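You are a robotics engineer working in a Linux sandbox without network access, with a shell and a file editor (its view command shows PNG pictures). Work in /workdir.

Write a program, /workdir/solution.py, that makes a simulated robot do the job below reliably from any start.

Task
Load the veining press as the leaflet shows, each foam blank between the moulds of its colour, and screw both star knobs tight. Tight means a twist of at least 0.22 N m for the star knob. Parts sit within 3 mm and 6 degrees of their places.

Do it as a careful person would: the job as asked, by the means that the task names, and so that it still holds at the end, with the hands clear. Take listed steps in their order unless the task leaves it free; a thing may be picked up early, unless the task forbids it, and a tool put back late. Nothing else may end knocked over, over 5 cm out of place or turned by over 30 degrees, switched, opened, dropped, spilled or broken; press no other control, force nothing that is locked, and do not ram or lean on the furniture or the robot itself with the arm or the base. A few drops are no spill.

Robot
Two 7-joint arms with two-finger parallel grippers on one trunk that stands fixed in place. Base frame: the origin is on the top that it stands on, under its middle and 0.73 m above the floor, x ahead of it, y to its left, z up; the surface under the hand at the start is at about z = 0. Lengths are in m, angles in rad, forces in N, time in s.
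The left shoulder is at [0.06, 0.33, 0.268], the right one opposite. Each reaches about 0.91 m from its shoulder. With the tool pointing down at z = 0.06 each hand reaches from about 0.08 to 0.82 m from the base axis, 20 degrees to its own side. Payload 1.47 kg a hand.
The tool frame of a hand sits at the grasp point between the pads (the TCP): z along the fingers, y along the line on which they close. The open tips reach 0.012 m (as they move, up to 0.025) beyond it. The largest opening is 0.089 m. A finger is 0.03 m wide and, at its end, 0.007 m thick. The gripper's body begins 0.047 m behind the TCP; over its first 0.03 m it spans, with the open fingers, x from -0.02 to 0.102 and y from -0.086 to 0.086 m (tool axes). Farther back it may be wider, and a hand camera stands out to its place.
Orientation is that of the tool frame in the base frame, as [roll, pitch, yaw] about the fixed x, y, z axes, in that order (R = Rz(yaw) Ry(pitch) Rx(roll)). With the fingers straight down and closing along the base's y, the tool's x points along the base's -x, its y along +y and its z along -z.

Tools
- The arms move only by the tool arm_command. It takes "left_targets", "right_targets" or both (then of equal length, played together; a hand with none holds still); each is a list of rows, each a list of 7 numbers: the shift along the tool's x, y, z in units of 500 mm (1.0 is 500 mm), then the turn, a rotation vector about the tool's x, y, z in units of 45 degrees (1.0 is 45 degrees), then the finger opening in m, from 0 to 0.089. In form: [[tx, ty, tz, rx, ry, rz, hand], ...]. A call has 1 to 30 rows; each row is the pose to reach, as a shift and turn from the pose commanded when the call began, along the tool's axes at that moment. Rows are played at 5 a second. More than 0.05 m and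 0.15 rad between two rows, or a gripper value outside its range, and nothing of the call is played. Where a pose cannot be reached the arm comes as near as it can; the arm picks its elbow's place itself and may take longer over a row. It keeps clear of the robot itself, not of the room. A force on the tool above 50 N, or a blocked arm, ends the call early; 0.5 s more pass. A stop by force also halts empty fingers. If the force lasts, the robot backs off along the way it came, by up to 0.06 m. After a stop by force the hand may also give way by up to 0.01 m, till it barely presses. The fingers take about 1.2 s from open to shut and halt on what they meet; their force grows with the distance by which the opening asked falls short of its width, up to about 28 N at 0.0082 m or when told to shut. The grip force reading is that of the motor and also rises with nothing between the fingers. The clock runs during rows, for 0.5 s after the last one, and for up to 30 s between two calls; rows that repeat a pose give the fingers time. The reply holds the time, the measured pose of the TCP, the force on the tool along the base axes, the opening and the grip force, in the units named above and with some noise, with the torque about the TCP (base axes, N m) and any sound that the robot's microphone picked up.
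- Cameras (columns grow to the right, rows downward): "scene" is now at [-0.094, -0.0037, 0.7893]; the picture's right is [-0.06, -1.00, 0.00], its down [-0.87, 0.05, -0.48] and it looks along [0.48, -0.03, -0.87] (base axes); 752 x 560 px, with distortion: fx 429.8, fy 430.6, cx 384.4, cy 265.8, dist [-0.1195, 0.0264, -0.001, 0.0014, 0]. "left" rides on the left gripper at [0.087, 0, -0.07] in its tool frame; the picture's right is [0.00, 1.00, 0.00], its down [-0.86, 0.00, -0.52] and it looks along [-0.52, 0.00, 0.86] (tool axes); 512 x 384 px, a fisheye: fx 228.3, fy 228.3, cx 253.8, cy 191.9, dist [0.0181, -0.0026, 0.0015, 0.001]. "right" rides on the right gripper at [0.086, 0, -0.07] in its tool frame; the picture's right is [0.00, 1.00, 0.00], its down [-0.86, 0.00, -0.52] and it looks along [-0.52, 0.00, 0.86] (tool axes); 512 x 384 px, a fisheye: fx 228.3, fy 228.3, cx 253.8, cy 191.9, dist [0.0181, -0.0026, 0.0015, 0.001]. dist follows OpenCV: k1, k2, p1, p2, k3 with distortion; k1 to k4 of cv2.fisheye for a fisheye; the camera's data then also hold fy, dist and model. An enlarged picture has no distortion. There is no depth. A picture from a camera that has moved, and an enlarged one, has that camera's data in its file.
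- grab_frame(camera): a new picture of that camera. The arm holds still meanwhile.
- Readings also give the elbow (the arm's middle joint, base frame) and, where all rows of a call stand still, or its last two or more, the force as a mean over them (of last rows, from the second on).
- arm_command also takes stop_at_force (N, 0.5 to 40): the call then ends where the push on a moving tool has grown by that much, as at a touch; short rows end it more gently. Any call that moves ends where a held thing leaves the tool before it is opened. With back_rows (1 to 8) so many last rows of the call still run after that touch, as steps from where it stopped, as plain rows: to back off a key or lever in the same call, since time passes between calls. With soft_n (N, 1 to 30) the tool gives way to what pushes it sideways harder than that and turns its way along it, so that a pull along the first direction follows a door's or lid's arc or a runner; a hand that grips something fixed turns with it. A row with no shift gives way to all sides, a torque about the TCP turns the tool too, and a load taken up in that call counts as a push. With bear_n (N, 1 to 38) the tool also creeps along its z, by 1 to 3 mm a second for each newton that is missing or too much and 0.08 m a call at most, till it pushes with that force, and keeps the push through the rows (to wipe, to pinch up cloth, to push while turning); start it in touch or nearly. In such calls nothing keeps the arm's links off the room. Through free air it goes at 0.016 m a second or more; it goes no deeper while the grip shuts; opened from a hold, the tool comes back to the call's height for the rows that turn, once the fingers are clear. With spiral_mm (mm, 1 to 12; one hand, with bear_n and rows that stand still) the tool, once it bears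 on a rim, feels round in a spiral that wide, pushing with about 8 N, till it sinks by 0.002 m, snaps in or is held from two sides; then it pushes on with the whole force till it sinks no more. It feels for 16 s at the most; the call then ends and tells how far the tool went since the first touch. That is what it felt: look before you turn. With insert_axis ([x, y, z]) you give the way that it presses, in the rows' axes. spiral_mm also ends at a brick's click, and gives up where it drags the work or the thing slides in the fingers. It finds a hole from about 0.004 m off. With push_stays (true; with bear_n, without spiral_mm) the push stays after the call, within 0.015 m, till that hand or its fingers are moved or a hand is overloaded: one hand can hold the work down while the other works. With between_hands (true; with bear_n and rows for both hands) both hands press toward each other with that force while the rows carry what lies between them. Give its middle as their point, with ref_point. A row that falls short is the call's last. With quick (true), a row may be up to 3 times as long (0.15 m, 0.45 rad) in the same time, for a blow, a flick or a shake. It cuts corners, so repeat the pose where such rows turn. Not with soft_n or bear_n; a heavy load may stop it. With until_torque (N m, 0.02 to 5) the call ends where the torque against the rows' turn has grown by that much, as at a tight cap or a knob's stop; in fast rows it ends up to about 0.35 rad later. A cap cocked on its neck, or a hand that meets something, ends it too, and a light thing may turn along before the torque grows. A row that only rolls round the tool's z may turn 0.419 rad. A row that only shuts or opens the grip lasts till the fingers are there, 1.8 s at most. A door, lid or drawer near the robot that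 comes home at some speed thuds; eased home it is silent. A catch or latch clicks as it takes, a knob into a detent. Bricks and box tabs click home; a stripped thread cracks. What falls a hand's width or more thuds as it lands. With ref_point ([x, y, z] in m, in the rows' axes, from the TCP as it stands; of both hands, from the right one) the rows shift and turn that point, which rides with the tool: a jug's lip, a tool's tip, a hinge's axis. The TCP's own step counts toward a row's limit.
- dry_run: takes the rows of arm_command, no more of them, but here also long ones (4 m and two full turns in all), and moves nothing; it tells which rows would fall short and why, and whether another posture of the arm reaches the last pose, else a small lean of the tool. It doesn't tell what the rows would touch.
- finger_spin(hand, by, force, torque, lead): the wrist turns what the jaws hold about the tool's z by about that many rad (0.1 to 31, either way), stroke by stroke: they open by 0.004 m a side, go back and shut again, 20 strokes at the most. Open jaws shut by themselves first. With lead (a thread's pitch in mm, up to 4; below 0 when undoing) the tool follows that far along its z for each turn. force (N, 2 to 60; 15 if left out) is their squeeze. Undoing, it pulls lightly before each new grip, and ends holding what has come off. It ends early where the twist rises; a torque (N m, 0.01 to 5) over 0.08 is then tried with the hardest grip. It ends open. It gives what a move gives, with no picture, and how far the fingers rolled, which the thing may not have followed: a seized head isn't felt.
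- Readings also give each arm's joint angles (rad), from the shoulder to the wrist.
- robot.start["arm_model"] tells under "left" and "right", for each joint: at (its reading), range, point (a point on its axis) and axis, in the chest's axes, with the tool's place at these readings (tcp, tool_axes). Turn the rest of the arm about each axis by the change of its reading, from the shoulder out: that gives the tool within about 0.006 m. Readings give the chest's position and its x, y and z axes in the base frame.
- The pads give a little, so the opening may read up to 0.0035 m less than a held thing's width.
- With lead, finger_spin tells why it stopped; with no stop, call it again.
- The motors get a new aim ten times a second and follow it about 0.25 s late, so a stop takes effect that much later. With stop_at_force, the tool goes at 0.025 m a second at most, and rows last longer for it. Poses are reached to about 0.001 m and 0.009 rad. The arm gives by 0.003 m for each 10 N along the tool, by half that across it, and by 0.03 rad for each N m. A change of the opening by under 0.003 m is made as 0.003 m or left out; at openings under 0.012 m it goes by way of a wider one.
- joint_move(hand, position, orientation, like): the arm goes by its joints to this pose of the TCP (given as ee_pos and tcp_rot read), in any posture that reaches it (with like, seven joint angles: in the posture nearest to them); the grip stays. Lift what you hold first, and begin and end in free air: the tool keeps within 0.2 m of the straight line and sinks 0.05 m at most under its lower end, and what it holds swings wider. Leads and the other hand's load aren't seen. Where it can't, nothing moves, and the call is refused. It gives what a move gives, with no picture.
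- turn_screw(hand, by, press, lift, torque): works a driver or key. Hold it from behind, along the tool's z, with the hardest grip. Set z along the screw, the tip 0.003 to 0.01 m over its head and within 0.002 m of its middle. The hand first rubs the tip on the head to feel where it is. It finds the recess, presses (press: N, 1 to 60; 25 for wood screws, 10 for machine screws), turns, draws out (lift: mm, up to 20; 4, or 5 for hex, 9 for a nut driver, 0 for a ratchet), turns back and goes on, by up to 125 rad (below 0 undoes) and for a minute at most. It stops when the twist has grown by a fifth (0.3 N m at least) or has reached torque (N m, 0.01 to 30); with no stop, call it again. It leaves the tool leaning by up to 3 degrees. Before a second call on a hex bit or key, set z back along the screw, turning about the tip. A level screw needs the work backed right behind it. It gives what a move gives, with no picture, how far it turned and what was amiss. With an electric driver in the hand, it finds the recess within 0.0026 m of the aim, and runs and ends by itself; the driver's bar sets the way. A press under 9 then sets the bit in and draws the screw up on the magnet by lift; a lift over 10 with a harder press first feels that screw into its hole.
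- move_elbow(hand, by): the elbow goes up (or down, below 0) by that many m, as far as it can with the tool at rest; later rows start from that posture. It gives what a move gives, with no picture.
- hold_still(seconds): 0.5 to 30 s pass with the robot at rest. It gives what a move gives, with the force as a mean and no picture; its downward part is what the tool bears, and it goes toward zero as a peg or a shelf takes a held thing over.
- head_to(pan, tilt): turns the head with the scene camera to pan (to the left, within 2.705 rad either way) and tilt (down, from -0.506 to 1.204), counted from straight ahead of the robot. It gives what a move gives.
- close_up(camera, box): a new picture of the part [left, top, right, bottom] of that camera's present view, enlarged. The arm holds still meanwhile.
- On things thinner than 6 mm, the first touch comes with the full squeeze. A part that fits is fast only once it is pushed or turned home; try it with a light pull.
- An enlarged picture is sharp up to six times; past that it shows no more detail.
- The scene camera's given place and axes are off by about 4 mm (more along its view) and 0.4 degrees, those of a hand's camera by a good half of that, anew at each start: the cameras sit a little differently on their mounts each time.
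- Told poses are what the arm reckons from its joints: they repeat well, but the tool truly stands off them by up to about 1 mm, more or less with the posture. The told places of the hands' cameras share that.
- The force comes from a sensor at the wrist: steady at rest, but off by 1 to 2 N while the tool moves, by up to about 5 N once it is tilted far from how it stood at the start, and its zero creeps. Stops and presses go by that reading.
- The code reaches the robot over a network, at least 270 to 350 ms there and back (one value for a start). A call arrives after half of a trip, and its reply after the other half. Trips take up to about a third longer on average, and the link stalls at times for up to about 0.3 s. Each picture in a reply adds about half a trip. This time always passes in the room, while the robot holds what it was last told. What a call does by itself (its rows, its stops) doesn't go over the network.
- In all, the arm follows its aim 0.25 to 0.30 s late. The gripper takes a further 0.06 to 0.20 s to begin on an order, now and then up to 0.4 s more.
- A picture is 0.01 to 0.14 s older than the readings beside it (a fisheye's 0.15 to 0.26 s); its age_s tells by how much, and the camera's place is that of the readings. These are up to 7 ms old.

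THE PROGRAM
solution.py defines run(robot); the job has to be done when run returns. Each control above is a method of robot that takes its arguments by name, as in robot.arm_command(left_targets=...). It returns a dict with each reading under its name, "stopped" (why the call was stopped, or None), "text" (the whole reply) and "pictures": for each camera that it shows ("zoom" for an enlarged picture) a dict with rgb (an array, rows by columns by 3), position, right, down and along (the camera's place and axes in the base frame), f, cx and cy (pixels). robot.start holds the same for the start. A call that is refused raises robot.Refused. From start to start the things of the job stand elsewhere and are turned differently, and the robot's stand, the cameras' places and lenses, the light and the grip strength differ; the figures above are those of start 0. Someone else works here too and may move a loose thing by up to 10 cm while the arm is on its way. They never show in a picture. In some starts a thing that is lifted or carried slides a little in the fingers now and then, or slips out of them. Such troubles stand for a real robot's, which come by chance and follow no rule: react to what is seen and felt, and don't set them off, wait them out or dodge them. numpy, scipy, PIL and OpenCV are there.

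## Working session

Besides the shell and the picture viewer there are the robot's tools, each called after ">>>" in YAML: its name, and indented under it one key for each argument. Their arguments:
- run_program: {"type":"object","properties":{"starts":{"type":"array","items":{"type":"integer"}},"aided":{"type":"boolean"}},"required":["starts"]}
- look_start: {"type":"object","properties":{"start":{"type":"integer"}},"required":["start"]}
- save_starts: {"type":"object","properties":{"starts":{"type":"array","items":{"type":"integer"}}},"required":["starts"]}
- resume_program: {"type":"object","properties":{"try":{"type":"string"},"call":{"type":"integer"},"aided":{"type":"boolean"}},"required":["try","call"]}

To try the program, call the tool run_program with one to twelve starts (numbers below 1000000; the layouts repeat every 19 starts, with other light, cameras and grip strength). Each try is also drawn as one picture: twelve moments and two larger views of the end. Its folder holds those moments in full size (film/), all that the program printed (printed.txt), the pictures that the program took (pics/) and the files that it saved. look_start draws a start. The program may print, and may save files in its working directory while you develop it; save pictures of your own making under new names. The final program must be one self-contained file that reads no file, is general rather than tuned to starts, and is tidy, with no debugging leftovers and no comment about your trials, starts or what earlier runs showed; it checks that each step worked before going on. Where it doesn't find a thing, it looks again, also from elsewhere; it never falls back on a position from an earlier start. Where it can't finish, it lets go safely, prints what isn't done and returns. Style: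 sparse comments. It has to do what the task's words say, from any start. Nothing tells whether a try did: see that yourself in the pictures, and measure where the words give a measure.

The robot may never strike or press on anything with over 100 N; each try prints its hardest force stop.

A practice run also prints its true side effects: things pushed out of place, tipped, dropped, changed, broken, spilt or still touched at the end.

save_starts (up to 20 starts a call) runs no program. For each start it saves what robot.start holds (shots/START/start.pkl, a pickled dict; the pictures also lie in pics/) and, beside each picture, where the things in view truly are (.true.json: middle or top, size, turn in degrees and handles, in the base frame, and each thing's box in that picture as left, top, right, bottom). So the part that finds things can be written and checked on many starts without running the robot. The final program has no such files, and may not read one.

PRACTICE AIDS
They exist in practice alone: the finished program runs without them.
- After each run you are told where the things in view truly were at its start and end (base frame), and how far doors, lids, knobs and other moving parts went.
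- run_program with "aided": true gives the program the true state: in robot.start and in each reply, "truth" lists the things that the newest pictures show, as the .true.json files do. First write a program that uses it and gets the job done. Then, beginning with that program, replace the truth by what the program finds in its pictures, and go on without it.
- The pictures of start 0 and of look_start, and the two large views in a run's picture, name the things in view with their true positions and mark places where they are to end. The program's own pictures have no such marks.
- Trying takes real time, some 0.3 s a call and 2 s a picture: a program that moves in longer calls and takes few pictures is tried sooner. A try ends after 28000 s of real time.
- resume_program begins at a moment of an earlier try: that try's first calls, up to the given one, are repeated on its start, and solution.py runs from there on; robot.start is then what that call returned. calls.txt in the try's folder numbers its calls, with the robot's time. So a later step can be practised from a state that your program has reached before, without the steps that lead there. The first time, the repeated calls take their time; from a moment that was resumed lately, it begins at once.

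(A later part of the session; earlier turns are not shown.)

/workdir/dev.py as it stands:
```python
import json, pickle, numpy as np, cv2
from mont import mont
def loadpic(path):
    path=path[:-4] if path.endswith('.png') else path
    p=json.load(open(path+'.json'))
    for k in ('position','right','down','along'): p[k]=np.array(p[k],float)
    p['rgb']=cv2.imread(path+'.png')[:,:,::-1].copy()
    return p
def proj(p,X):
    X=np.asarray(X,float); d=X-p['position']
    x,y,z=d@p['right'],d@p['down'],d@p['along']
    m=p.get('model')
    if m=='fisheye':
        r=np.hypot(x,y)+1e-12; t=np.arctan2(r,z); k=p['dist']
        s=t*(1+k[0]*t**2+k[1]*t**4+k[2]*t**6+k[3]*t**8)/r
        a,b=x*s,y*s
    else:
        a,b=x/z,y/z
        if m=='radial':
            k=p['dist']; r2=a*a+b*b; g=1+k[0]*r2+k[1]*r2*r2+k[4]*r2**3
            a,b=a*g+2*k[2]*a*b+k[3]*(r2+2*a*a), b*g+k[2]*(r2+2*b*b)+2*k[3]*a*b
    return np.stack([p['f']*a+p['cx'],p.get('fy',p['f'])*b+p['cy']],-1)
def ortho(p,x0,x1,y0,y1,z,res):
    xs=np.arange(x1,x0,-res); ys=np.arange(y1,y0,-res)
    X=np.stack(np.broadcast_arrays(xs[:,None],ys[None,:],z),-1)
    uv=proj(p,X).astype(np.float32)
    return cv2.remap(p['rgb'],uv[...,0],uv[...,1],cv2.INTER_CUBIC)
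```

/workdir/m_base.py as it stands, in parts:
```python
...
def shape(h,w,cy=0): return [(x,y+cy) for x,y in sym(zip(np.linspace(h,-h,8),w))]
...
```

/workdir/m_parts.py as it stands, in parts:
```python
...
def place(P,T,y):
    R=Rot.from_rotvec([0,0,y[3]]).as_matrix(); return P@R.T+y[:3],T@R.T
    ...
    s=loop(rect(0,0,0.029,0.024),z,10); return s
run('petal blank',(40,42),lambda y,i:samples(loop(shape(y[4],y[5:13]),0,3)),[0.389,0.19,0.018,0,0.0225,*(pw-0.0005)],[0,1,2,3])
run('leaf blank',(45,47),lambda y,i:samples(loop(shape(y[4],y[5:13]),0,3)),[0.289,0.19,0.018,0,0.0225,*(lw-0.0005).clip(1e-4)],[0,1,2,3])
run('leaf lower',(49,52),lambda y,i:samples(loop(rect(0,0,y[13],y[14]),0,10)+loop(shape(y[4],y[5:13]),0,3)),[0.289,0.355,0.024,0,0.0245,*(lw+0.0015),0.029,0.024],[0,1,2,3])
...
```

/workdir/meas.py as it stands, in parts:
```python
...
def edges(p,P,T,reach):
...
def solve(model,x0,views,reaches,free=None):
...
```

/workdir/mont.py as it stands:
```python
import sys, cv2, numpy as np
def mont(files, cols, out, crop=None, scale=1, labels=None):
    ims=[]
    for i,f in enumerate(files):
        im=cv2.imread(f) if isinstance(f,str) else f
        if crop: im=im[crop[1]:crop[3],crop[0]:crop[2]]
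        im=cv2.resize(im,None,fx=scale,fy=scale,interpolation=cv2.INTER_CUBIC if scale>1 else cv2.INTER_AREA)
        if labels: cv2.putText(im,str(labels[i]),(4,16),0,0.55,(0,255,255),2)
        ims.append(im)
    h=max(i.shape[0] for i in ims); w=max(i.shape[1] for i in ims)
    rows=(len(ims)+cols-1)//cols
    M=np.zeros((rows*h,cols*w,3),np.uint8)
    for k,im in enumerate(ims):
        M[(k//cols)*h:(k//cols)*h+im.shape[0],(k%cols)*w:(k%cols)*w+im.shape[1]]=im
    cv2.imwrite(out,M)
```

```bash
mkdir -p /workdir/src && cd /workdir && cat > src/a_shapes.py <<'E'
"""Loads the veining press as its leaflet shows and screws both star knobs tight.

Parts are found and measured by fitting their edges to enlarged pictures. Lengths
are in m, except in the drawings of the parts, which are in mm.
"""
import itertools
import math

import cv2
import numpy as np
from numpy.lib.stride_tricks import sliding_window_view
from scipy.optimize import least_squares
from scipy.spatial import ConvexHull
from scipy.spatial.transform import Rotation

MM = 0.001
UP = np.array([0.0, 0.0, 1.0])


# ---------------------------------------------------------------- geometry

def turn(axis, angle):
    angle = np.asarray(angle, float)
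    R = np.zeros(angle.shape + (3, 3))
    i, j = (axis + 1) % 3, (axis + 2) % 3
    R[..., axis, axis] = 1
    R[..., i, i] = R[..., j, j] = np.cos(angle)
    R[..., j, i] = np.sin(angle)
    R[..., i, j] = -np.sin(angle)
    return R


def pose(p=(0, 0, 0), R=None):
    T = np.eye(4)
    T[:3, 3] = p
    if R is not None:
        T[:3, :3] = R
    return T


def inverse(T):
    return pose(-T[:3, :3].T @ T[:3, 3], T[:3, :3].T)


def carry(T, points):
    return np.asarray(points) @ T[:3, :3].T + T[:3, 3]


def shifted(T, by):
    return pose(T[:3, 3] + by, T[:3, :3])


def spin(vector):
    return Rotation.from_rotvec(vector).as_matrix()


def spin_of(R):
    return Rotation.from_matrix(R).as_rotvec()


def wrap(angle, period=2 * math.pi):
    return (angle + period / 2) % period - period / 2


def yaw_of(T):
    return math.atan2(T[1, 0], T[0, 0])


def norm(v):
    return np.linalg.norm(v, axis=-1)


def rectangle(a, b, x=0.0, y=0.0):
    return np.array([(a, b), (-a, b), (-a, -b), (a, -b)], float) + (x, y)


def circle(r, x=0.0, y=0.0, n=36):
    a = np.arange(n) * 2 * math.pi / n
    return np.stack([x + r * np.cos(a), y + r * np.sin(a)], 1)


def rounded(a, b, r):
    arc = circle(r, n=16)[:5]
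    corners = rectangle(a - r, b - r)
    return np.concatenate([c + arc @ turn(2, k * math.pi / 2)[:2, :2].T for k, c in enumerate(corners)])


def outline(half_length, half_widths):
    side = np.stack([np.linspace(half_length, -half_length, len(half_widths)), half_widths], 1)
    return np.concatenate([side, side[::-1] * (1, -1)])


def lift(polygon, z):
    return np.column_stack([polygon, np.full(len(polygon), float(z))])


class Solid:
    """A convex body, given by its corners."""

    def __init__(self, corners, planes=None):
        self.corners = np.asarray(corners, float)
        if planes is None:
            planes = np.unique(ConvexHull(self.corners).equations.round(7), axis=0)
        self.planes = planes

    def at(self, T):
        return Solid(carry(T, self.corners), self.planes @ inverse(T))

    def hides(self, eye, points):
        near = self.planes[:, :3] @ eye + self.planes[:, 3] + 0.3 * MM
        far = points @ self.planes[:, :3].T + self.planes[:, 3] + 0.3 * MM
        t = near / np.where(near == far, 1e-12, near - far)
        enter = np.where((near > 0) & (far <= 0), t, 0).max(1)
        leave = np.where((near <= 0) & (far > 0), t, 1).min(1)
        return (enter < leave) & ~((near > 0) & (far > 0)).any(1)


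# ---------------------------------------------------------------- the parts

# log(red / green), log(blue / green)
COLOURS = {
    'board': (0.07, 0.03), 'white': (0.03, -0.07), 'wood': (0.24, -0.37), 'brass': (0.25, -0.8),
    'blue': (-0.48, 0.47), 'leaf mould': (-0.38, -0.29), 'petal mould': (0.44, 0.12),
    'leaf print': (-0.37, -0.68), 'petal print': (0.85, 0.3),
    'leaf blank': (-0.37, -0.78), 'petal blank': (0.52, 0.16),
}
PRINTS = {'leaf': outline(23, [0.2, 5.2, 9.5, 12.8, 15.05, 15.05, 11.5, 3.05]),
          'petal': outline(23, [7, 14.6, 17.1, 16.55, 14.25, 11, 7.25, 3.05])}
BLANKS = {'leaf': outline(22.4, [0.3, 5, 9.15, 12.3, 14.48, 14.48, 11.08, 2.84]),
          'petal': outline(22.4, [6.86, 14.2, 16.5, 16, 13.7, 10.6, 6.9, 2.8])}
CAVITIES = {'leaf': outline(23.9, [0.8, 5.9, 10.4, 13.8, 16, 15.9, 12.2, 3.4]),
            'petal': outline(23.9, [7.3, 15.3, 18, 17.5, 15.2, 11.9, 7.9, 3.5])}
POCKETS = {'leaf': 37, 'petal': -37}
STUDS = (95, -95)


class Shape:
    """A part's edges, solids and colours, with the origin under its middle."""

    def __init__(self, name, count=1, period=2 * math.pi, grain=0.7, step=2.5, flip=False):
        self.name, self.count, self.period, self.flip = name, count, period, flip
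        self.grain, self.step = grain * MM, step
        self.rows, self.solids, self.paints = [], [], []

    def edge(self, a, b, face, other, crease):
        """An edge between two faces; crease is its weight where both are in view."""
        n = max(1, round(norm(b - a) / self.step))
        for k in range(n):
            self.rows.append([*(a + (b - a) * (k + 0.5) / n) * MM, *(b - a) / norm(b - a), *face, *other, crease])

    def rim(self, polygon, z, up, side, crease):
        points = lift(polygon, z)
        for a, b in zip(points, np.roll(points, -1, 0)):
            if norm(b - a) > 0.65:
                out = np.cross(b - a, UP) / norm(b - a)
                self.edge(a, b, up * UP, side * out if side else up * UP, crease)
        return self

    def solid(self, polygon, low, high):
        self.solids.append(Solid(np.concatenate([lift(polygon, low), lift(polygon, high)]) * MM))
        return self

    def sides(self, polygon, low, high):
        along = np.roll(polygon, -1, 0) - polygon
        out = lift(along[:, ::-1] * (1, -1) / norm(along)[:, None], 0)
        for k, p in enumerate(polygon):
            self.edge(np.append(p, low), np.append(p, high), out[k - 1], out[k], 0)
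        return self

    def prism(self, polygon, low, high, crease=0.4):
        self.rim(polygon, high, 1, 1, crease).rim(polygon, low, -1, 1, crease)
        return self.sides(polygon, low, high).solid(polygon, low, high)

    def hole(self, polygon, z, up=1):
        return self.rim(polygon, z, up, -1, 1)

    def paint(self, colour, polygon, z):
        self.paints.append((colour, lift(polygon, z) * MM))
        return self

    def done(self):
        rows = np.array(self.rows)
        self.points, self.tangents, self.faces, self.others = np.split(rows[:, :12], 4, 1)
        self.creases = rows[:, 12]
        self.corners = np.concatenate([s.corners for s in self.solids])
        self.size = np.ptp(self.corners, axis=0)
        self.middle = UP * self.size[2] / 2
        self.radius = norm(self.corners - self.middle).max()
        return self


def draw_parts():
    block = rectangle(29, 24)
    margin = np.concatenate([rectangle(25, 20), rectangle(15, 21), rectangle(26.5, 13)])
    base = Shape('base', period=2 * math.pi, grain=1.2, step=3).prism(rectangle(42.5, 117.5), 0, 9.7, 0)
    base.paint('white', np.concatenate([rectangle(x, y) for x in (20, 35) for y in (72, 90, 110)]), 10)
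    parts = [base]
    for kind, y in POCKETS.items():
        inside = np.concatenate([PRINTS[kind] * s for s in (0.35, 0.55, 0.75)])
        base.rim(PRINTS[kind] + (0, y), 10, 1, 0, 1.5).paint(kind + ' print', inside + (0, y), 10)
        base.rim(rectangle(29.65, 24.65, y=y), 15, 1, -1, 0.3).rim(rectangle(32.7, 27.7, y=y), 15, 1, 1, 0.3)
        for s in (1, -1):
            base.solid(rectangle(1.5, 27.7, s * 31.2, y), 10, 15).solid(rectangle(32.7, 1.5, 0, y + s * 26.2), 10, 15)
        lower = Shape(f'lower {kind} mould').prism(block, 0, 18).hole(CAVITIES[kind], 18)
        lower.paint(kind + ' mould', margin, 18).paint(kind + ' mould', inside, 18)
        upper = Shape(f'upper {kind} mould').prism(block - np.sign(block) * 0.12, 7, 19).solid(PRINTS[kind], 0, 7)
        upper.rim(PRINTS[kind], 19, 1, 0, 1.5).paint(kind + ' mould', margin, 19).paint(kind + ' print', inside, 19)
        blank = Shape(f'{kind} blank', flip=True).prism(BLANKS[kind], 0, 2, 0.2).paint(kind + ' blank', inside, 2)
        parts += [lower, upper, blank]
    for y in STUDS:
        base.sides(circle(4, y=y), 12, 77).solid(circle(4, y=y, n=12), 10, 78).rim(circle(3, y=y, n=16), 79, 1, 1, 1)

    sleeve = Shape('sleeve', 2, 0, 0.6, flip=True).prism(circle(9), 0, 32).paint('white', circle(7), 32)
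    sleeve.hole(circle(4.55), 32).hole(circle(4.55), 0, -1)
    washer = Shape('washer', 2, 0, 0.6, flip=True).prism(circle(12), 0, 5, 0.2).paint('brass', circle(8.5), 5)
    washer.hole(circle(4.3), 5).hole(circle(4.3), 0, -1)
    bar = Shape('bar', 1, math.pi, 1.4, 4, flip=True).prism(rounded(26, 115, 4), 0, 12, 0.2)
    bar.paint('wood', np.concatenate([rectangle(15, y) for y in range(10, 111, 20)]), 12)
    for y in STUDS:
        bar.hole(circle(4.8, y=y, n=24), 12).hole(circle(4.8, y=y, n=24), 0, -1)
    star = circle(1, n=72) * (17.25 - 2.75 * np.cos(np.arange(72) * math.pi / 6))[:, None]
    knob = Shape('knob', 2, math.pi / 3).rim(star, 20, 1, 1, 0.4).rim(star, 8, -1, 1, 0.4).sides(star, 8, 20)
    knob.hole(circle(4.3), 20).hole(circle(4.3), 0, -1).prism(circle(9), 0, 8).solid(circle(14.5, n=12), 8, 20)
    for k in range(3):
        knob.solid(star[np.add.outer([6 + 12 * k, 42 + 12 * k], range(-3, 4)).ravel() % 72], 8, 20)
    knob.paint('blue', circle(10), 20)
    board = Shape('board', 1, math.pi, 4, 15).prism(rectangle(160, 400), 0, 6, 0)
    board.paint('board', np.concatenate([rectangle(x, y) for x in (40, 140) for y in range(140, 400, 30)]), 6)
    return {s.name: s.done() for s in parts + [sleeve, washer, bar, knob, board]}


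SHAPES = draw_parts()


class Thing:
    def __init__(self, shape, T):
        self.shape, self.T = shape, T

    @property
    def middle(self):
        return carry(self.T, self.shape.middle)

    def solids(self):
        return [s.at(self.T) for s in self.shape.solids]

E
cat > src/b_vision.py <<'E'

# ---------------------------------------------------------------- pictures

class Shot:
    """An enlarged picture, with its camera and the solids that stand in its view."""

    def __init__(self, picture, correction=None, cast=(0, 0), blockers=()):
        self.rgb = np.asarray(picture['rgb'], np.float32)
        self.size = np.array(self.rgb.shape[1::-1])
        u, _, v = np.linalg.svd(np.array([picture[k] for k in ('right', 'down', 'along')], float).T)
        self.told = pose(picture['position'], u @ v)
        self.camera = self.told if correction is None else correction @ self.told
        self.f, self.centre = picture['f'], np.array([picture['cx'], picture['cy']])
        self.cast, self.blockers = np.array(cast), list(blockers)
        self.blurs = {}

    @property
    def eye(self):
        return self.camera[:3, 3]

    def project(self, points):
        local = (points - self.eye) @ self.camera[:3, :3]
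        return self.f * local[..., :2] / np.maximum(local[..., 2:], 1e-3) + self.centre

    def pixel(self, point):
        return max((point - self.eye) @ self.camera[:3, 2], 0.01) / self.f

    def ground(self, uv, z):
        uv = np.asarray(uv, float)
        ray = np.concatenate([(uv - self.centre) / self.f, np.ones(uv.shape[:-1] + (1,))], -1) @ self.camera[:3, :3].T
        return self.eye + ray * (z - self.eye[2]) / np.minimum(ray[..., 2:], -1e-3)

    def inside(self, uv, border=3):
        return ((uv > border) & (uv < self.size - 1 - border)).all(-1)

    def blurred(self, level):
        if level not in self.blurs:
            image = cv2.GaussianBlur(self.rgb, (0, 0), 0.8 * level)
            self.blurs[level] = image, float(np.median(norm(image[::4, level:] - image[::4, :-level])))
        return self.blurs[level]

    def chroma(self, rgb):
        light = np.log(rgb + 2)
        return light[..., [0, 2]] - light[..., 1:2] - self.cast

    def clear(self, points, solids):
        seen = self.inside(self.project(points))
        for solid in solids:
            if seen.any():
                seen[seen] = ~solid.hides(self.eye, points[seen])
        return seen


def facing(shot, shape, T):
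    """The edge points that face the camera, their directions and their weights."""
    view = carry(inverse(T), shot.eye) - shape.points
    first, second = (view * shape.faces).sum(1) > 0, (view * shape.others).sum(1) > 0
    weight = np.where(first & second, shape.creases, first ^ second)
    keep = np.flatnonzero(weight > 0)
    for solid in shape.solids:
        keep = keep[~solid.hides(carry(inverse(T), shot.eye), shape.points[keep])]
    return shape.points[keep], shape.tangents[keep], weight[keep]


def directions(shot, points, tangents):
    uv = shot.project(points)
    along = shot.project(points + tangents * 1e-4) - uv
    return uv, along / (norm(along)[:, None] + 1e-12)


class Trace:
    """The picture's edges within reach of a shape's edges."""

    def __init__(self, shot, shape, T, reach, others=()):
        self.shot = shot
        self.pixel = shot.pixel(carry(T, shape.middle))
        points, tangents, weight = facing(shot, shape, T)
        seen = shot.clear(carry(T, points), shot.blockers + list(others))
        self.share = weight[seen].sum() / max(weight.sum(), 1e-9)
        self.points, self.weight = points[seen], weight[seen]
        if not seen.any():
            return
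        self.uv, along = directions(shot, carry(T, self.points), tangents[seen] @ T[:3, :3].T)
        self.normals = along[:, ::-1] * (1, -1)
        self.reach = max(reach / self.pixel, 2.5)
        level = int(np.clip(self.reach / 6, 1, 4))
        image, noise = shot.blurred(level)
        n = math.ceil(2 * self.reach / level) + 2
        steps = np.arange(-n, n + 1) * level / 2
        profile = 0
        for side in np.linspace(-1, 1, 5) * np.clip(0.6 * MM / self.pixel, 1.5, 5):
            at = (self.uv + side * along)[:, None] + self.normals[:, None] * steps[:, None]
            profile = profile + cv2.remap(image, at.astype(np.float32), None, cv2.INTER_LINEAR,
                                          borderMode=cv2.BORDER_REPLICATE) / 5
        slope = norm(profile[:, 2:] - profile[:, :-2])
        a, b, c = slope[:, :-2], slope[:, 1:-1], slope[:, 2:]
        floor = 0.8 + 1.3 * noise
        self.offsets = steps[2:-2] + level / 4 * (a - c) / np.minimum(a - 2 * b + c, -1e-6)
        self.strength = ((b > a) & (b >= c) & (b > floor)) * b / (b + 3 * floor)
        self.strength *= (b / (b.max(1, keepdims=True) + 1e-9)) ** 0.3

    def match(self, T, spread):
        """Each point's distance (pixels) from the edge that suits it best, and that edge's strength."""
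        moved = ((self.shot.project(carry(T, self.points)) - self.uv) * self.normals).sum(1)
        gaps = self.offsets - moved[:, None]
        best = np.arange(len(gaps)), np.argmax(self.strength * np.exp(-0.5 * (gaps / spread) ** 2), 1)
        return gaps[best], self.strength[best]


def refine(shots, shape, T, slack, reach=3 * MM, others=(), axes=np.eye(3)):
    """Fits a pose to the edges; slack is how far it may stray along and about the axes.

    Returns the pose, the share of the edges in view that were found, and the share in view.
    """
    start, centre = T, carry(T, shape.middle)
    prior = np.diag(1 / np.asarray(slack, float) ** 2)
    x = np.zeros(6)

    def placed(x):
        R = spin(axes @ x[3:])
        return pose(centre + axes @ x[:3] + R @ (start[:3, 3] - centre), R @ start[:3, :3])

    for stage in (reach, reach / 2, min(reach / 4, 0.7 * MM)):
        traces = [Trace(shot, shape, T, stage, others) for shot in shots]
        share = max(t.share for t in traces)
        traces = [t for t in traces if len(t.points) >= 8]
        if not traces:
            return T, 0.0, share
        for shrink in (0.6, 0.45, 0.35, 0.25):
            H, g = prior.copy(), -prior @ x
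            for t in traces:
                spread = t.reach * shrink
                gaps, strength = t.match(T, spread)
                points = carry(T, t.points)
                uv = t.shot.project(points)
                pull = np.stack([((t.shot.project(points + d * 1e-5) - uv) * t.normals).sum(1) / 1e-5
                                 for d in np.eye(3)], 1)
                J = np.hstack([pull @ axes, np.cross(points - carry(T, shape.middle), pull) @ axes])
                w = t.weight * strength / (1 + (gaps / spread) ** 2) ** 2 / (0.5 + (0.25 * MM / t.pixel) ** 2 + spread ** 2)
                H += J.T @ (J * w[:, None])
                g += J.T @ (gaps * w)
            x = x + np.linalg.solve(H, g)
            T = placed(x)
    found = total = 0
    for t in traces:
        tolerance = max(1.0, 0.45 * MM / t.pixel)
        gaps, strength = t.match(T, tolerance)
        found += t.weight @ ((abs(gaps) < tolerance) & (strength > 0))
        total += t.weight.sum()
    return T, found / total, share


def colour_errors(shot, shape, T, others=()):
    """How the chroma of each of the shape's patches in view differs from the drawing's."""
    errors = []
    for colour, points in shape.paints:
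        if T[2, 2] < 0.5:
            points = (points - shape.middle) * (0.8, 0.8, 0.4) + shape.middle
            colour = shape.paints[0][0]
        points = carry(T, points)
        points = points[shot.clear(points, shot.blockers + list(others))]
        if len(points) >= 4:
            uv = shot.project(points).round().astype(int)
            errors.append(np.median(shot.chroma(shot.blurred(1)[0][uv[:, 1], uv[:, 0]]), 0) - COLOURS[colour])
    return np.array(errors).reshape(-1, 2)


def search(shot, shape, poses, span):
    """Slides each pose level by up to span; returns the best few, by how the edges' directions agree."""
    centre = carry(poses[0], shape.middle)
    pixel = shot.pixel(centre)
    scale = max(shape.grain / pixel, 1.0)
    slide = math.ceil(span / pixel / scale)
    half = math.ceil(1.4 * shape.radius / pixel / scale)
    origin = shot.project(centre)
    grid = np.arange(-half - slide, half + slide + 1) * scale
    at = (origin + np.stack(np.meshgrid(grid, grid), -1)).astype(np.float32)
    image, noise = shot.blurred(max(1, round(scale)))
    crop = cv2.remap(image, at, None, cv2.INTER_LINEAR, borderMode=cv2.BORDER_REPLICATE)
    gx, gy = (cv2.Sobel(crop, -1, *d) / 8 for d in ((1, 0), (0, 1)))
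    xx, yy, xy = (gx * gx).sum(2), (gy * gy).sum(2), (gx * gy).sum(2)
    field = np.dstack([xx - yy, 2 * xy]) / (xx + yy + (2.5 + 2 * noise) ** 2)[..., None]
    field = cv2.GaussianBlur(field * shot.inside(at)[..., None], (0, 0), 0.9)
    windows = sliding_window_view(field, (2 * slide + 1,) * 2, (0, 1))
    results = []
    for T in poses:
        points, tangents, weight = facing(shot, shape, T)
        some = slice(None, None, max(1, len(points) // 70))
        uv, along = directions(shot, carry(T, points[some]), tangents[some] @ T[:3, :3].T)
        u, v = np.clip(((uv - origin) / scale).round().astype(int) + half, 0, 2 * half).T
        wanted = np.stack([along[:, 1] ** 2 - along[:, 0] ** 2, -2 * along[:, 0] * along[:, 1]], 1)
        wanted *= weight[some, None] / weight[some].sum()
        score = np.tensordot(wanted.astype(np.float32), windows[v, u], 2)
        j, i = np.unravel_index(score.argmax(), score.shape)
        middle = carry(T, shape.middle)
        found = shot.ground(shot.project(middle) + (np.array([i, j]) - slide) * scale, middle[2])
        results.append((float(score[j, i]), shifted(T, found - middle)))
    results.sort(key=lambda r: -r[0])
    best = []
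    for score, T in results:
        if score > 0.75 * results[0][0] and all(norm(spin_of(T[:3, :3] @ B[:3, :3].T)) > 0.3 for _, B in best):
            best.append((score, T))
    return best[:3]


def seeds(shot, shape, zone, taken):
    """Places on the table where the picture has the shape's colour, likeliest first."""
    low, high = zone
    cell = 3 * shape.grain
    xs, ys = np.arange(low[0], high[0], cell), np.arange(low[1], high[1], cell)
    level = 0.01 + shape.size[2] / 2 if shape.size[1] < 0.1 else 0.015
    points = np.stack(np.broadcast_arrays(xs[:, None], ys[None], level), -1)
    uv = shot.project(points)
    rgb = cv2.remap(shot.blurred(1)[0], uv.astype(np.float32), None, cv2.INTER_LINEAR)
    chroma = shot.chroma(rgb)
    width = 0.08 if shape.paints[0][0] in ('white', 'board') else 0.17
    like = np.max([np.exp(-0.5 * (norm(chroma - COLOURS[c]) / width) ** 2) for c, _ in shape.paints], 0)
    like *= shot.inside(uv)
    light = rgb.mean(2)
    if shape.paints[0][0] in ('white', 'board') and like.any():
        dark, bright = np.percentile(light[shot.inside(uv)], (15, 99))
        lit = light > dark + 0.3 * (bright - dark)
        like *= lit if shape.paints[0][0] == 'white' else ~lit
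    for thing in taken:
        corners = shot.ground(shot.project(carry(thing.T, thing.shape.corners)), level)
        hull = cv2.convexHull(((corners[:, :2] - low) / cell)[:, ::-1].round().astype(np.int32))
        cv2.fillConvexPoly(like, hull, 0)
    blur = max(shape.size[:2]) / 4 / cell
    like = cv2.GaussianBlur(like, (0, 0), blur, borderType=cv2.BORDER_CONSTANT)
    least = 0.25 * min(shape.size[:2]) / max(shape.size[:2])
    for _ in range(40):
        i, j = np.unravel_index(like.argmax(), like.shape)
        if like[i, j] < least:
            return
        yield points[i, j]
        cv2.circle(like, (int(j), int(i)), round(search_span(shape) / cell), 0, -1)


def search_span(shape):
    return max(0.016, 0.22 * shape.size[1])


def lying(shape, middle, R):
    """The pose of a shape with its middle at that place."""
    return pose(middle - R @ shape.middle, R)


def yaws(shape, period):
    n = max(1, math.ceil(period * shape.radius / (4.5 * shape.grain)))
    return np.arange(n) * period / n - period / 2 * (period > 0)


def rest_poses(shot, shape, seed, floor):
    rests = [(np.eye(3), shape.period)]
    if shape.name == 'sleeve':
        rests.append((turn(1, math.pi / 2), math.pi))
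    for R, period in rests:
        height = np.ptp(shape.corners @ R[2]) / 2
        middle = shot.ground(shot.project(seed), floor + height)
        yield [lying(shape, middle, turn(2, yaw) @ R) for yaw in yaws(shape, period)]


def judge(shot, shape, T, slack, others=()):
    """Refines a guess; returns its merit (0 where it is not this shape) and its pose."""
    T, found, share = refine([shot], shape, T, slack, max(3 * MM, 4 * shape.grain), others)
    errors = colour_errors(shot, shape, T, others)
    if share < 0.55 or found < 0.66 or not len(errors):
        return 0.0, T
    if norm(errors[0]) > 0.24 or norm(errors - errors[0]).max() > 0.24:
        return 0.0, T
    return found, T

E
cat > build.sh <<'E'
#!/bin/bash
# usage: build.sh [extra files]  -> solution.py
cd /workdir && cat src/[a-z]_*.py "$@" > solution.py && python -c "import ast;ast.parse(open('solution.py').read())"
E
chmod +x build.sh
cat > tv.py <<'E'
import glob,json,time,sys
exec(''.join(open(f).read() for f in sorted(glob.glob('/workdir/src/[a-z]_*.py'))))
from dev import loadpic
from mont import mont
np.set_printoptions(precision=2,suppress=True,linewidth=200)
def draw(shot,things,s=1,im=None,others=()):
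    if im is None: im=cv2.resize(np.clip(shot.rgb[:,:,::-1]*1.3,0,255).astype(np.uint8),None,fx=s,fy=s,interpolation=cv2.INTER_CUBIC)
    for t in things:
        P,_,w=facing(shot,t.shape,t.T); P=carry(t.T,P); ok=shot.clear(P,shot.blockers+list(others))
        for u,k in zip((shot.project(P)+0.5)*s-0.5,ok):
            if abs(u).max()<5000: cv2.circle(im,tuple(np.round(u*16).astype(int)),12,(0,255,255) if k else (0,0,255),-1,cv2.LINE_AA,4)
    return im
def desc(T): return f'{T[:3,3]*1000} yaw {np.degrees(yaw_of(T)):.1f} up {np.round(T[:3,2]*1000)}'
E
cat > t1.py <<'E'
from tv import *
ims=[]
for f in ['runs/002_start0/pics/009_zoom','runs/002_start0/pics/010_zoom','runs/002_start0/pics/011_zoom']+['runs/003_start1/pics/%03d_zoom'%i for i in (4,10,16,49,63,85,87,92,40)]:
    s=Shot(loadpic(f)); th=[]
    for n,sh in SHAPES.items():
        if n=='board': continue
        t0=time.time()
        for sd in seeds(s,sh,(np.array([.1,-.55]),np.array([.55,.5])),[]):
            for ps in rest_poses(s,sh,sd,.009):
                for sc,T in search(s,sh,ps,search_span(sh)):
                    if sc<0.3: continue
                    T2,fo,shr=refine([s],sh,T,[.01,.01,.005,.05,.05,.2]); m,_=judge(s,sh,T,[.01,.01,.005,.05,.05,.2])
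                    if fo>.55: print(f[-8:-5],n,round(sc,2),round(fo,2),round(shr,2),round(m,2),desc(T2),colour_errors(s,sh,T2).ravel())
                    if m: th.append(Thing(sh,T2))
        if time.time()-t0>1: print('   time',n,time.time()-t0)
    ims.append(draw(s,th))
mont(ims,4,'m1.png',scale=.7)
E
python t1.py
```

```text
009 lower leaf mould 0.78 0.97 1.0 0.97 [298.28 337.71   4.95] yaw 162.4 up [  -6.   -2. 1000.] [ 0.06 -0.07  0.06 -0.07]
009 lower leaf mould 0.75 0.97 1.0 0.97 [298.29 337.71   4.94] yaw 162.4 up [  -6.   -2. 1000.] [ 0.06 -0.07  0.06 -0.07]
009 lower leaf mould 0.77 0.97 1.0 0.97 [298.29 337.72   4.94] yaw 162.4 up [  -6.   -2. 1000.] [ 0.06 -0.07  0.06 -0.07]
009 lower leaf mould 0.78 0.97 1.0 0.97 [298.29 337.72   4.93] yaw 162.4 up [  -6.   -2. 1000.] [ 0.06 -0.07  0.06 -0.07]
009 lower leaf mould 0.46 0.97 1.0 0.97 [298.27 337.7    4.97] yaw 162.4 up [  -6.   -2. 1000.] [ 0.06 -0.07  0.06 -0.07]
009 lower leaf mould 0.75 0.97 1.0 0.97 [298.29 337.72   4.93] yaw 162.4 up [  -6.   -2. 1000.] [ 0.06 -0.07  0.06 -0.07]
009 lower leaf mould 0.76 0.97 1.0 0.97 [298.27 337.7    4.97] yaw 162.4 up [  -6.   -2. 1000.] [ 0.06 -0.07  0.06 -0.07]
009 lower leaf mould 0.7 0.64 1.0 0.0 [282.69 256.93   2.53] yaw 20.9 up [   1.  -19. 1000.] [ 0.05 -0.06  0.01 -0.4 ]
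009 lower leaf mould 0.53 0.65 1.0 0.0 [282.23 256.61   3.51] yaw -159.0 up [   5.  -19. 1000.] [ 0.05 -0.06  0.02 -0.4 ]
009 lower leaf mould 0.76 0.64 1.0 0.0 [282.65 256.91   2.6 ] yaw 20.9 up [   1.  -19. 1000.] [ 0.05 -0.06  0.01 -0.4 ]
009 lower leaf mould 0.68 0.64 1.0 0.0 [282.65 256.91   2.6 ] yaw 20.9 up [   1.  -19. 1000.] [ 0.05 -0.06  0.01 -0.4 ]
009 lower leaf mould 0.51 0.66 1.0 0.0 [282.22 256.6    3.54] yaw -159.0 up [   5.  -19. 1000.] [ 0.05 -0.06  0.02 -0.4 ]
009 lower leaf mould 0.75 0.64 1.0 0.0 [282.66 256.91   2.59] yaw 20.9 up [   1.  -19. 1000.] [ 0.05 -0.06  0.01 -0.4 ]
009 lower leaf mould 0.57 0.66 1.0 0.0 [282.24 256.62   3.49] yaw -159.0 up [   5.  -19. 1000.] [ 0.05 -0.06  0.02 -0.4 ]
009 lower leaf mould 0.51 0.65 1.0 0.0 [282.01 256.49   3.91] yaw 21.0 up [   3.  -17. 1000.] [ 0.05 -0.06  0.01 -0.4 ]
009 lower leaf mould 0.5 0.61 1.0 0.0 [286.62 258.57   1.6 ] yaw 20.3 up [-60. -42. 997.] [ 0.06 -0.06  0.02 -0.39]
   time lower leaf mould 2.3120808601379395
009 upper leaf mould 0.82 0.96 1.0 0.96 [279.34 253.93   8.88] yaw 20.8 up [   5.   10. 1000.] [ 0.05 -0.06  0.   -0.01]
009 upper leaf mould 0.79 0.96 1.0 0.96 [279.33 253.92   8.91] yaw 20.8 up [   5.   10. 1000.] [ 0.05 -0.06  0.   -0.01]
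009 upper leaf mould 0.78 0.96 1.0 0.96 [279.34 253.93   8.89] yaw 20.8 up [   5.   10. 1000.] [ 0.05 -0.06  0.   -0.01]
009 upper leaf mould 0.83 0.96 1.0 0.96 [279.35 253.93   8.87] yaw 20.8 up [   5.   10. 1000.] [ 0.05 -0.06  0.   -0.01]
009 upper leaf mould 0.8 0.96 1.0 0.96 [279.33 253.92   8.91] yaw 20.8 up [   5.   10. 1000.] [ 0.05 -0.06  0.   -0.01]
   time upper leaf mould 2.5717878341674805
009 leaf blank 0.86 0.94 1.0 0.94 [289.56 194.88   9.78] yaw -0.2 up [ 20.  25. 999.] [ 0.06 -0.04]
009 leaf blank 0.82 0.64 1.0 0.0 [287.61 259.28  11.24] yaw 21.4 up [-25. -26. 999.] [0.03 0.1 ]
009 leaf blank 0.87 0.94 1.0 0.94 [289.56 194.88   9.79] yaw -0.2 up [ 20.  26. 999.] [ 0.06 -0.04]
009 leaf blank 0.79 0.95 1.0 0.95 [289.5  194.85   9.91] yaw -0.2 up [ 20.  25. 999.] [ 0.06 -0.04]
009 leaf blank 0.78 0.64 1.0 0.0 [287.1  259.29  11.79] yaw 20.3 up [-34. -30. 999.] [0.02 0.1 ]
009 leaf blank 0.87 0.94 1.0 0.94 [289.57 194.89   9.77] yaw -0.2 up [ 20.  26. 999.] [ 0.06 -0.04]
009 leaf blank 0.87 0.94 1.0 0.94 [289.55 194.88   9.81] yaw -0.2 up [ 20.  25. 999.] [ 0.06 -0.04]
009 leaf blank 0.67 0.66 1.0 0.66 [286.94 259.61  11.6 ] yaw 19.3 up [-33. -28. 999.] [0.03 0.1 ]
009 leaf blank 0.65 0.95 1.0 0.95 [289.45 194.83  10.01] yaw -0.2 up [ 20.  26. 999.] [ 0.06 -0.04]
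009 leaf blank 0.83 0.6 1.0 0.0 [287.06 259.36  11.75] yaw 20.0 up [-36. -31. 999.] [0.02 0.11]
009 leaf blank 0.77 0.64 1.0 0.0 [287.   259.48  11.69] yaw 19.7 up [-36. -32. 999.] [0.03 0.1 ]
009 lower petal mould 0.86 1.0 1.0 1.0 [386.84 359.57   4.05] yaw 0.2 up [  -4.   -5. 1000.] [ 0.05 -0.07  0.09 -0.07]
009 lower petal mould 0.88 1.0 1.0 1.0 [386.84 359.57   4.05] yaw 0.2 up [  -4.   -5. 1000.] [ 0.05 -0.07  0.09 -0.07]
009 lower petal mould 0.87 1.0 1.0 1.0 [386.85 359.58   4.03] yaw 0.2 up [  -4.   -5. 1000.] [ 0.05 -0.07  0.09 -0.07]
009 lower petal mould 0.32 0.6 1.0 0.0 [375.88 360.51  14.31] yaw -89.7 up [  -0.  -24. 1000.] [ 0.05 -0.08  0.09 -0.07]
009 lower petal mould 0.85 1.0 1.0 1.0 [386.86 359.59   4.02] yaw 0.2 up [  -4.   -5. 1000.] [ 0.05 -0.07  0.09 -0.07]
009 lower petal mould 0.51 1.0 1.0 1.0 [386.84 359.57   4.05] yaw 0.2 up [  -4.   -5. 1000.] [ 0.05 -0.07  0.09 -0.07]
009 lower petal mould 0.42 0.79 1.0 0.79 [386.69 359.47   4.31] yaw -179.7 up [  -3.   -5. 1000.] [ 0.05 -0.07  0.09 -0.07]
009 lower petal mould 0.88 1.0 1.0 1.0 [386.84 359.58   4.04] yaw 0.2 up [  -4.   -5. 1000.] [ 0.05 -0.07  0.09 -0.07]
009 lower petal mould 0.5 0.59 1.0 0.0 [386.39 361.6   12.25] yaw -88.5 up [ 59. -30. 998.] [ 0.04 -0.08  0.11 -0.07]
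009 lower petal mould 0.47 0.6 1.0 0.0 [392.05 359.72   3.96] yaw 0.7 up [  18.  -11. 1000.] [ 0.05 -0.08  0.1  -0.07]
009 lower petal mould 0.7 0.59 1.0 0.0 [388.   274.85   3.39] yaw 0.7 up [  29.   -3. 1000.] [ 0.03 -0.06  0.46  0.13]
009 lower petal mould 0.68 0.59 1.0 0.0 [387.97 274.84   3.43] yaw 0.7 up [  29.   -3. 1000.] [ 0.03 -0.06  0.46  0.13]
009 lower petal mould 0.33 0.59 1.0 0.0 [375.95 360.54  14.24] yaw -89.7 up [  -1.  -24. 1000.] [ 0.05 -0.08  0.08 -0.07]
009 lower petal mould 0.76 0.6 1.0 0.0 [388.07 274.9    3.27] yaw 0.7 up [  29.   -3. 1000.] [ 0.03 -0.06  0.46  0.13]
009 lower petal mould 0.75 0.59 1.0 0.0 [388.   274.85   3.38] yaw 0.7 up [  29.   -3. 1000.] [ 0.03 -0.06  0.46  0.13]
009 lower petal mould 0.54 0.6 1.0 0.0 [387.61 274.6    3.95] yaw 0.7 up [  28.   -1. 1000.] [ 0.03 -0.06  0.46  0.13]
009 lower petal mould 0.45 0.62 1.0 0.0 [390.09 275.82   0.26] yaw -0.6 up [ -4.  42. 999.] [ 0.03 -0.06  0.49  0.16]
009 lower petal mould 0.79 0.6 1.0 0.0 [388.   274.85   3.39] yaw 0.7 up [  29.   -3. 1000.] [ 0.03 -0.06  0.46  0.13]
009 lower petal mould 0.44 0.59 1.0 0.0 [386.41 361.62  12.22] yaw -88.5 up [ 59. -30. 998.] [ 0.04 -0.08  0.11 -0.07]
009 lower petal mould 0.36 0.59 1.0 0.0 [386.47 361.67  12.16] yaw 91.5 up [ 56. -31. 998.] [ 0.05 -0.08  0.1  -0.07]
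   time lower petal mould 3.000981330871582
009 upper petal mould 0.91 0.99 1.0 0.99 [383.69 272.07   9.24] yaw 0.3 up [   2.   13. 1000.] [ 0.03 -0.06  0.03 -0.06]
009 upper petal mould 0.8 0.55 1.0 0.0 [381.61 355.63  11.05] yaw -0.5 up [ -29.    2. 1000.] [ 0.05 -0.07 -0.32 -0.25]
009 upper petal mould 0.91 0.99 1.0 0.99 [383.68 272.07   9.24] yaw 0.3 up [   2.   14. 1000.] [ 0.03 -0.06  0.03 -0.06]
009 upper petal mould 0.78 0.56 1.0 0.0 [381.94 355.87  10.57] yaw -0.3 up [ -26.    0. 1000.] [ 0.05 -0.07 -0.32 -0.25]
009 upper petal mould 0.89 0.99 1.0 0.99 [383.71 272.09   9.2 ] yaw 0.3 up [   2.   13. 1000.] [ 0.03 -0.06  0.03 -0.06]
009 upper petal mould 0.91 0.99 1.0 0.99 [383.69 272.07   9.24] yaw 0.3 up [   2.   13. 1000.] [ 0.03 -0.06  0.03 -0.06]
009 upper petal mould 0.77 0.56 1.0 0.0 [381.64 355.65  11.  ] yaw -0.4 up [ -29.    2. 1000.] [ 0.05 -0.07 -0.32 -0.25]
009 upper petal mould 0.91 0.99 1.0 0.99 [383.71 272.08   9.21] yaw 0.3 up [   2.   13. 1000.] [ 0.03 -0.06  0.03 -0.06]
009 upper petal mould 0.89 0.99 1.0 0.99 [383.7  272.08   9.21] yaw 0.3 up [   2.   13. 1000.] [ 0.03 -0.06  0.03 -0.06]
009 upper petal mould 0.8 0.55 1.0 0.0 [381.81 355.78  10.76] yaw -0.4 up [ -28.    1. 1000.] [ 0.05 -0.07 -0.32 -0.25]
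009 upper petal mould 0.43 0.58 1.0 0.0 [383.66 357.37   8.12] yaw -0.7 up [  -5.   31. 1000.] [ 0.05 -0.07 -0.31 -0.25]
009 upper petal mould 0.74 0.56 1.0 0.0 [382.15 356.02  10.29] yaw -0.3 up [ -25.   -1. 1000.] [ 0.05 -0.07 -0.32 -0.25]
009 upper petal mould 0.48 0.99 1.0 0.99 [383.74 272.11   9.15] yaw 0.3 up [   2.   13. 1000.] [ 0.03 -0.06  0.03 -0.06]
   time upper petal mould 2.928891658782959
009 petal blank 0.7 0.73 1.0 0.73 [395.71 363.83   8.74] yaw 2.0 up [  -1.  -24. 1000.] [ 0.01 -0.11]
009 petal blank 0.73 0.57 1.0 0.0 [392.42 363.8   11.44] yaw -5.3 up [-75. -33. 997.] [ 0.01 -0.11]
009 petal blank 0.69 0.73 1.0 0.73 [395.74 363.83   8.73] yaw 2.1 up [  -0.  -25. 1000.] [ 0.01 -0.11]
009 petal blank 0.92 0.95 1.0 0.95 [390.65 195.48   9.77] yaw -0.3 up [  20.   22. 1000.] [ 0.06 -0.04]
009 petal blank 0.63 0.73 1.0 0.73 [395.77 363.84   8.7 ] yaw 2.2 up [   1.  -25. 1000.] [ 0.01 -0.11]
009 petal blank 0.49 0.57 1.0 0.0 [386.   354.35   9.  ] yaw 26.9 up [  -0.    2. 1000.] [-0.01 -0.11]
009 petal blank 0.71 0.73 1.0 0.73 [395.64 363.78   8.85] yaw 2.0 up [  -1.  -25. 1000.] [ 0.01 -0.11]
009 petal blank 0.53 0.75 1.0 0.75 [391.51 365.52   9.1 ] yaw 1.0 up [ 25. -30. 999.] [ 0.01 -0.11]
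009 petal blank 0.51 0.57 1.0 0.0 [386.07 354.46   8.79] yaw 26.9 up [   1.    4. 1000.] [-0.01 -0.11]
009 petal blank 0.69 0.73 1.0 0.73 [395.66 363.77   8.86] yaw 2.2 up [   0.  -26. 1000.] [ 0.01 -0.11]
009 petal blank 0.61 0.74 1.0 0.0 [393.52 278.52  11.31] yaw -0.9 up [-25. -21. 999.] [0.39 0.1 ]
009 petal blank 0.51 0.75 1.0 0.75 [393.89 366.74   8.8 ] yaw 0.0 up [-37.  34. 999.] [ 0.02 -0.11]
009 petal blank 0.91 0.95 1.0 0.95 [390.64 195.47   9.79] yaw -0.3 up [  20.   22. 1000.] [ 0.06 -0.04]
009 petal blank 0.82 0.74 1.0 0.0 [393.73 278.62  11.01] yaw -0.9 up [-26. -22. 999.] [0.4  0.11]
009 petal blank 0.82 0.95 1.0 0.95 [390.78 195.53   9.56] yaw -0.3 up [  19.   22. 1000.] [ 0.06 -0.04]
009 petal blank 0.52 0.72 1.0 0.72 [395.9  363.94   8.58] yaw 2.3 up [  1. -33. 999.] [ 0.01 -0.11]
009 petal blank 0.82 0.75 1.0 0.0 [393.75 278.64  10.97] yaw -1.0 up [-25. -22. 999.] [0.39 0.1 ]
009 petal blank 0.84 0.95 1.0 0.95 [390.61 195.46   9.83] yaw -0.3 up [  20.   22. 1000.] [ 0.06 -0.04]
009 petal blank 0.92 0.95 1.0 0.95 [390.6  195.46   9.84] yaw -0.3 up [  20.   22. 1000.] [ 0.06 -0.04]
009 petal blank 0.92 0.95 1.0 0.95 [390.6  195.45   9.86] yaw -0.3 up [  21.   22. 1000.] [ 0.06 -0.04]
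009 petal blank 0.8 0.74 1.0 0.0 [393.77 278.66  10.92] yaw -0.9 up [-25. -22. 999.] [0.39 0.1 ]
009 petal blank 0.77 0.74 1.0 0.0 [393.78 278.67  10.9 ] yaw -0.9 up [-25. -22. 999.] [0.39 0.1 ]
   time petal blank 1.7895228862762451
009 sleeve 0.36 0.61 1.0 0.0 [361.38 400.04  19.75] yaw 119.3 up [ 502. -860.  -96.] [0.47 0.12]
   time bar 3.675246238708496
010 base 0.7 0.72 1.0 0.0 [332.38   3.51   6.8 ] yaw -179.7 up [  -7.    0. 1000.] [ 0.05 -0.03  1.27  0.94 -1.27 -1.06]
010 base 0.69 0.95 1.0 0.95 [332.39   3.49   7.58] yaw 0.3 up [  12.    1. 1000.] [ 0.05 -0.03 -0.04 -0.07  0.05 -0.05]
010 base 0.7 0.95 1.0 0.95 [332.39   3.49   7.57] yaw 0.3 up [  12.    1. 1000.] [ 0.05 -0.03 -0.04 -0.07  0.05 -0.05]
010 base 0.68 0.73 1.0 0.0 [332.38   3.51   6.82] yaw -179.7 up [  -7.    0. 1000.] [ 0.05 -0.03  1.27  0.94 -1.27 -1.06]
010 base 0.68 0.95 1.0 0.95 [332.39   3.49   7.58] yaw 0.3 up [  12.    1. 1000.] [ 0.05 -0.03 -0.04 -0.07  0.05 -0.05]
010 base 0.66 0.72 1.0 0.0 [332.38   3.51   6.8 ] yaw -179.7 up [  -7.    0. 1000.] [ 0.05 -0.03  1.27  0.94 -1.27 -1.06]
010 base 0.73 0.96 1.0 0.95 [332.39   3.49   7.59] yaw 0.3 up [  12.    1. 1000.] [ 0.05 -0.03 -0.03 -0.07  0.05 -0.05]
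010 base 0.67 0.76 1.0 0.0 [332.34   3.49   7.47] yaw -179.6 up [   5.    1. 1000.] [ 0.05 -0.03  1.27  0.94 -1.27 -1.06]
010 base 0.72 0.95 1.0 0.95 [332.39   3.49   7.58] yaw 0.3 up [  12.    1. 1000.] [ 0.05 -0.03 -0.04 -0.07  0.05 -0.05]
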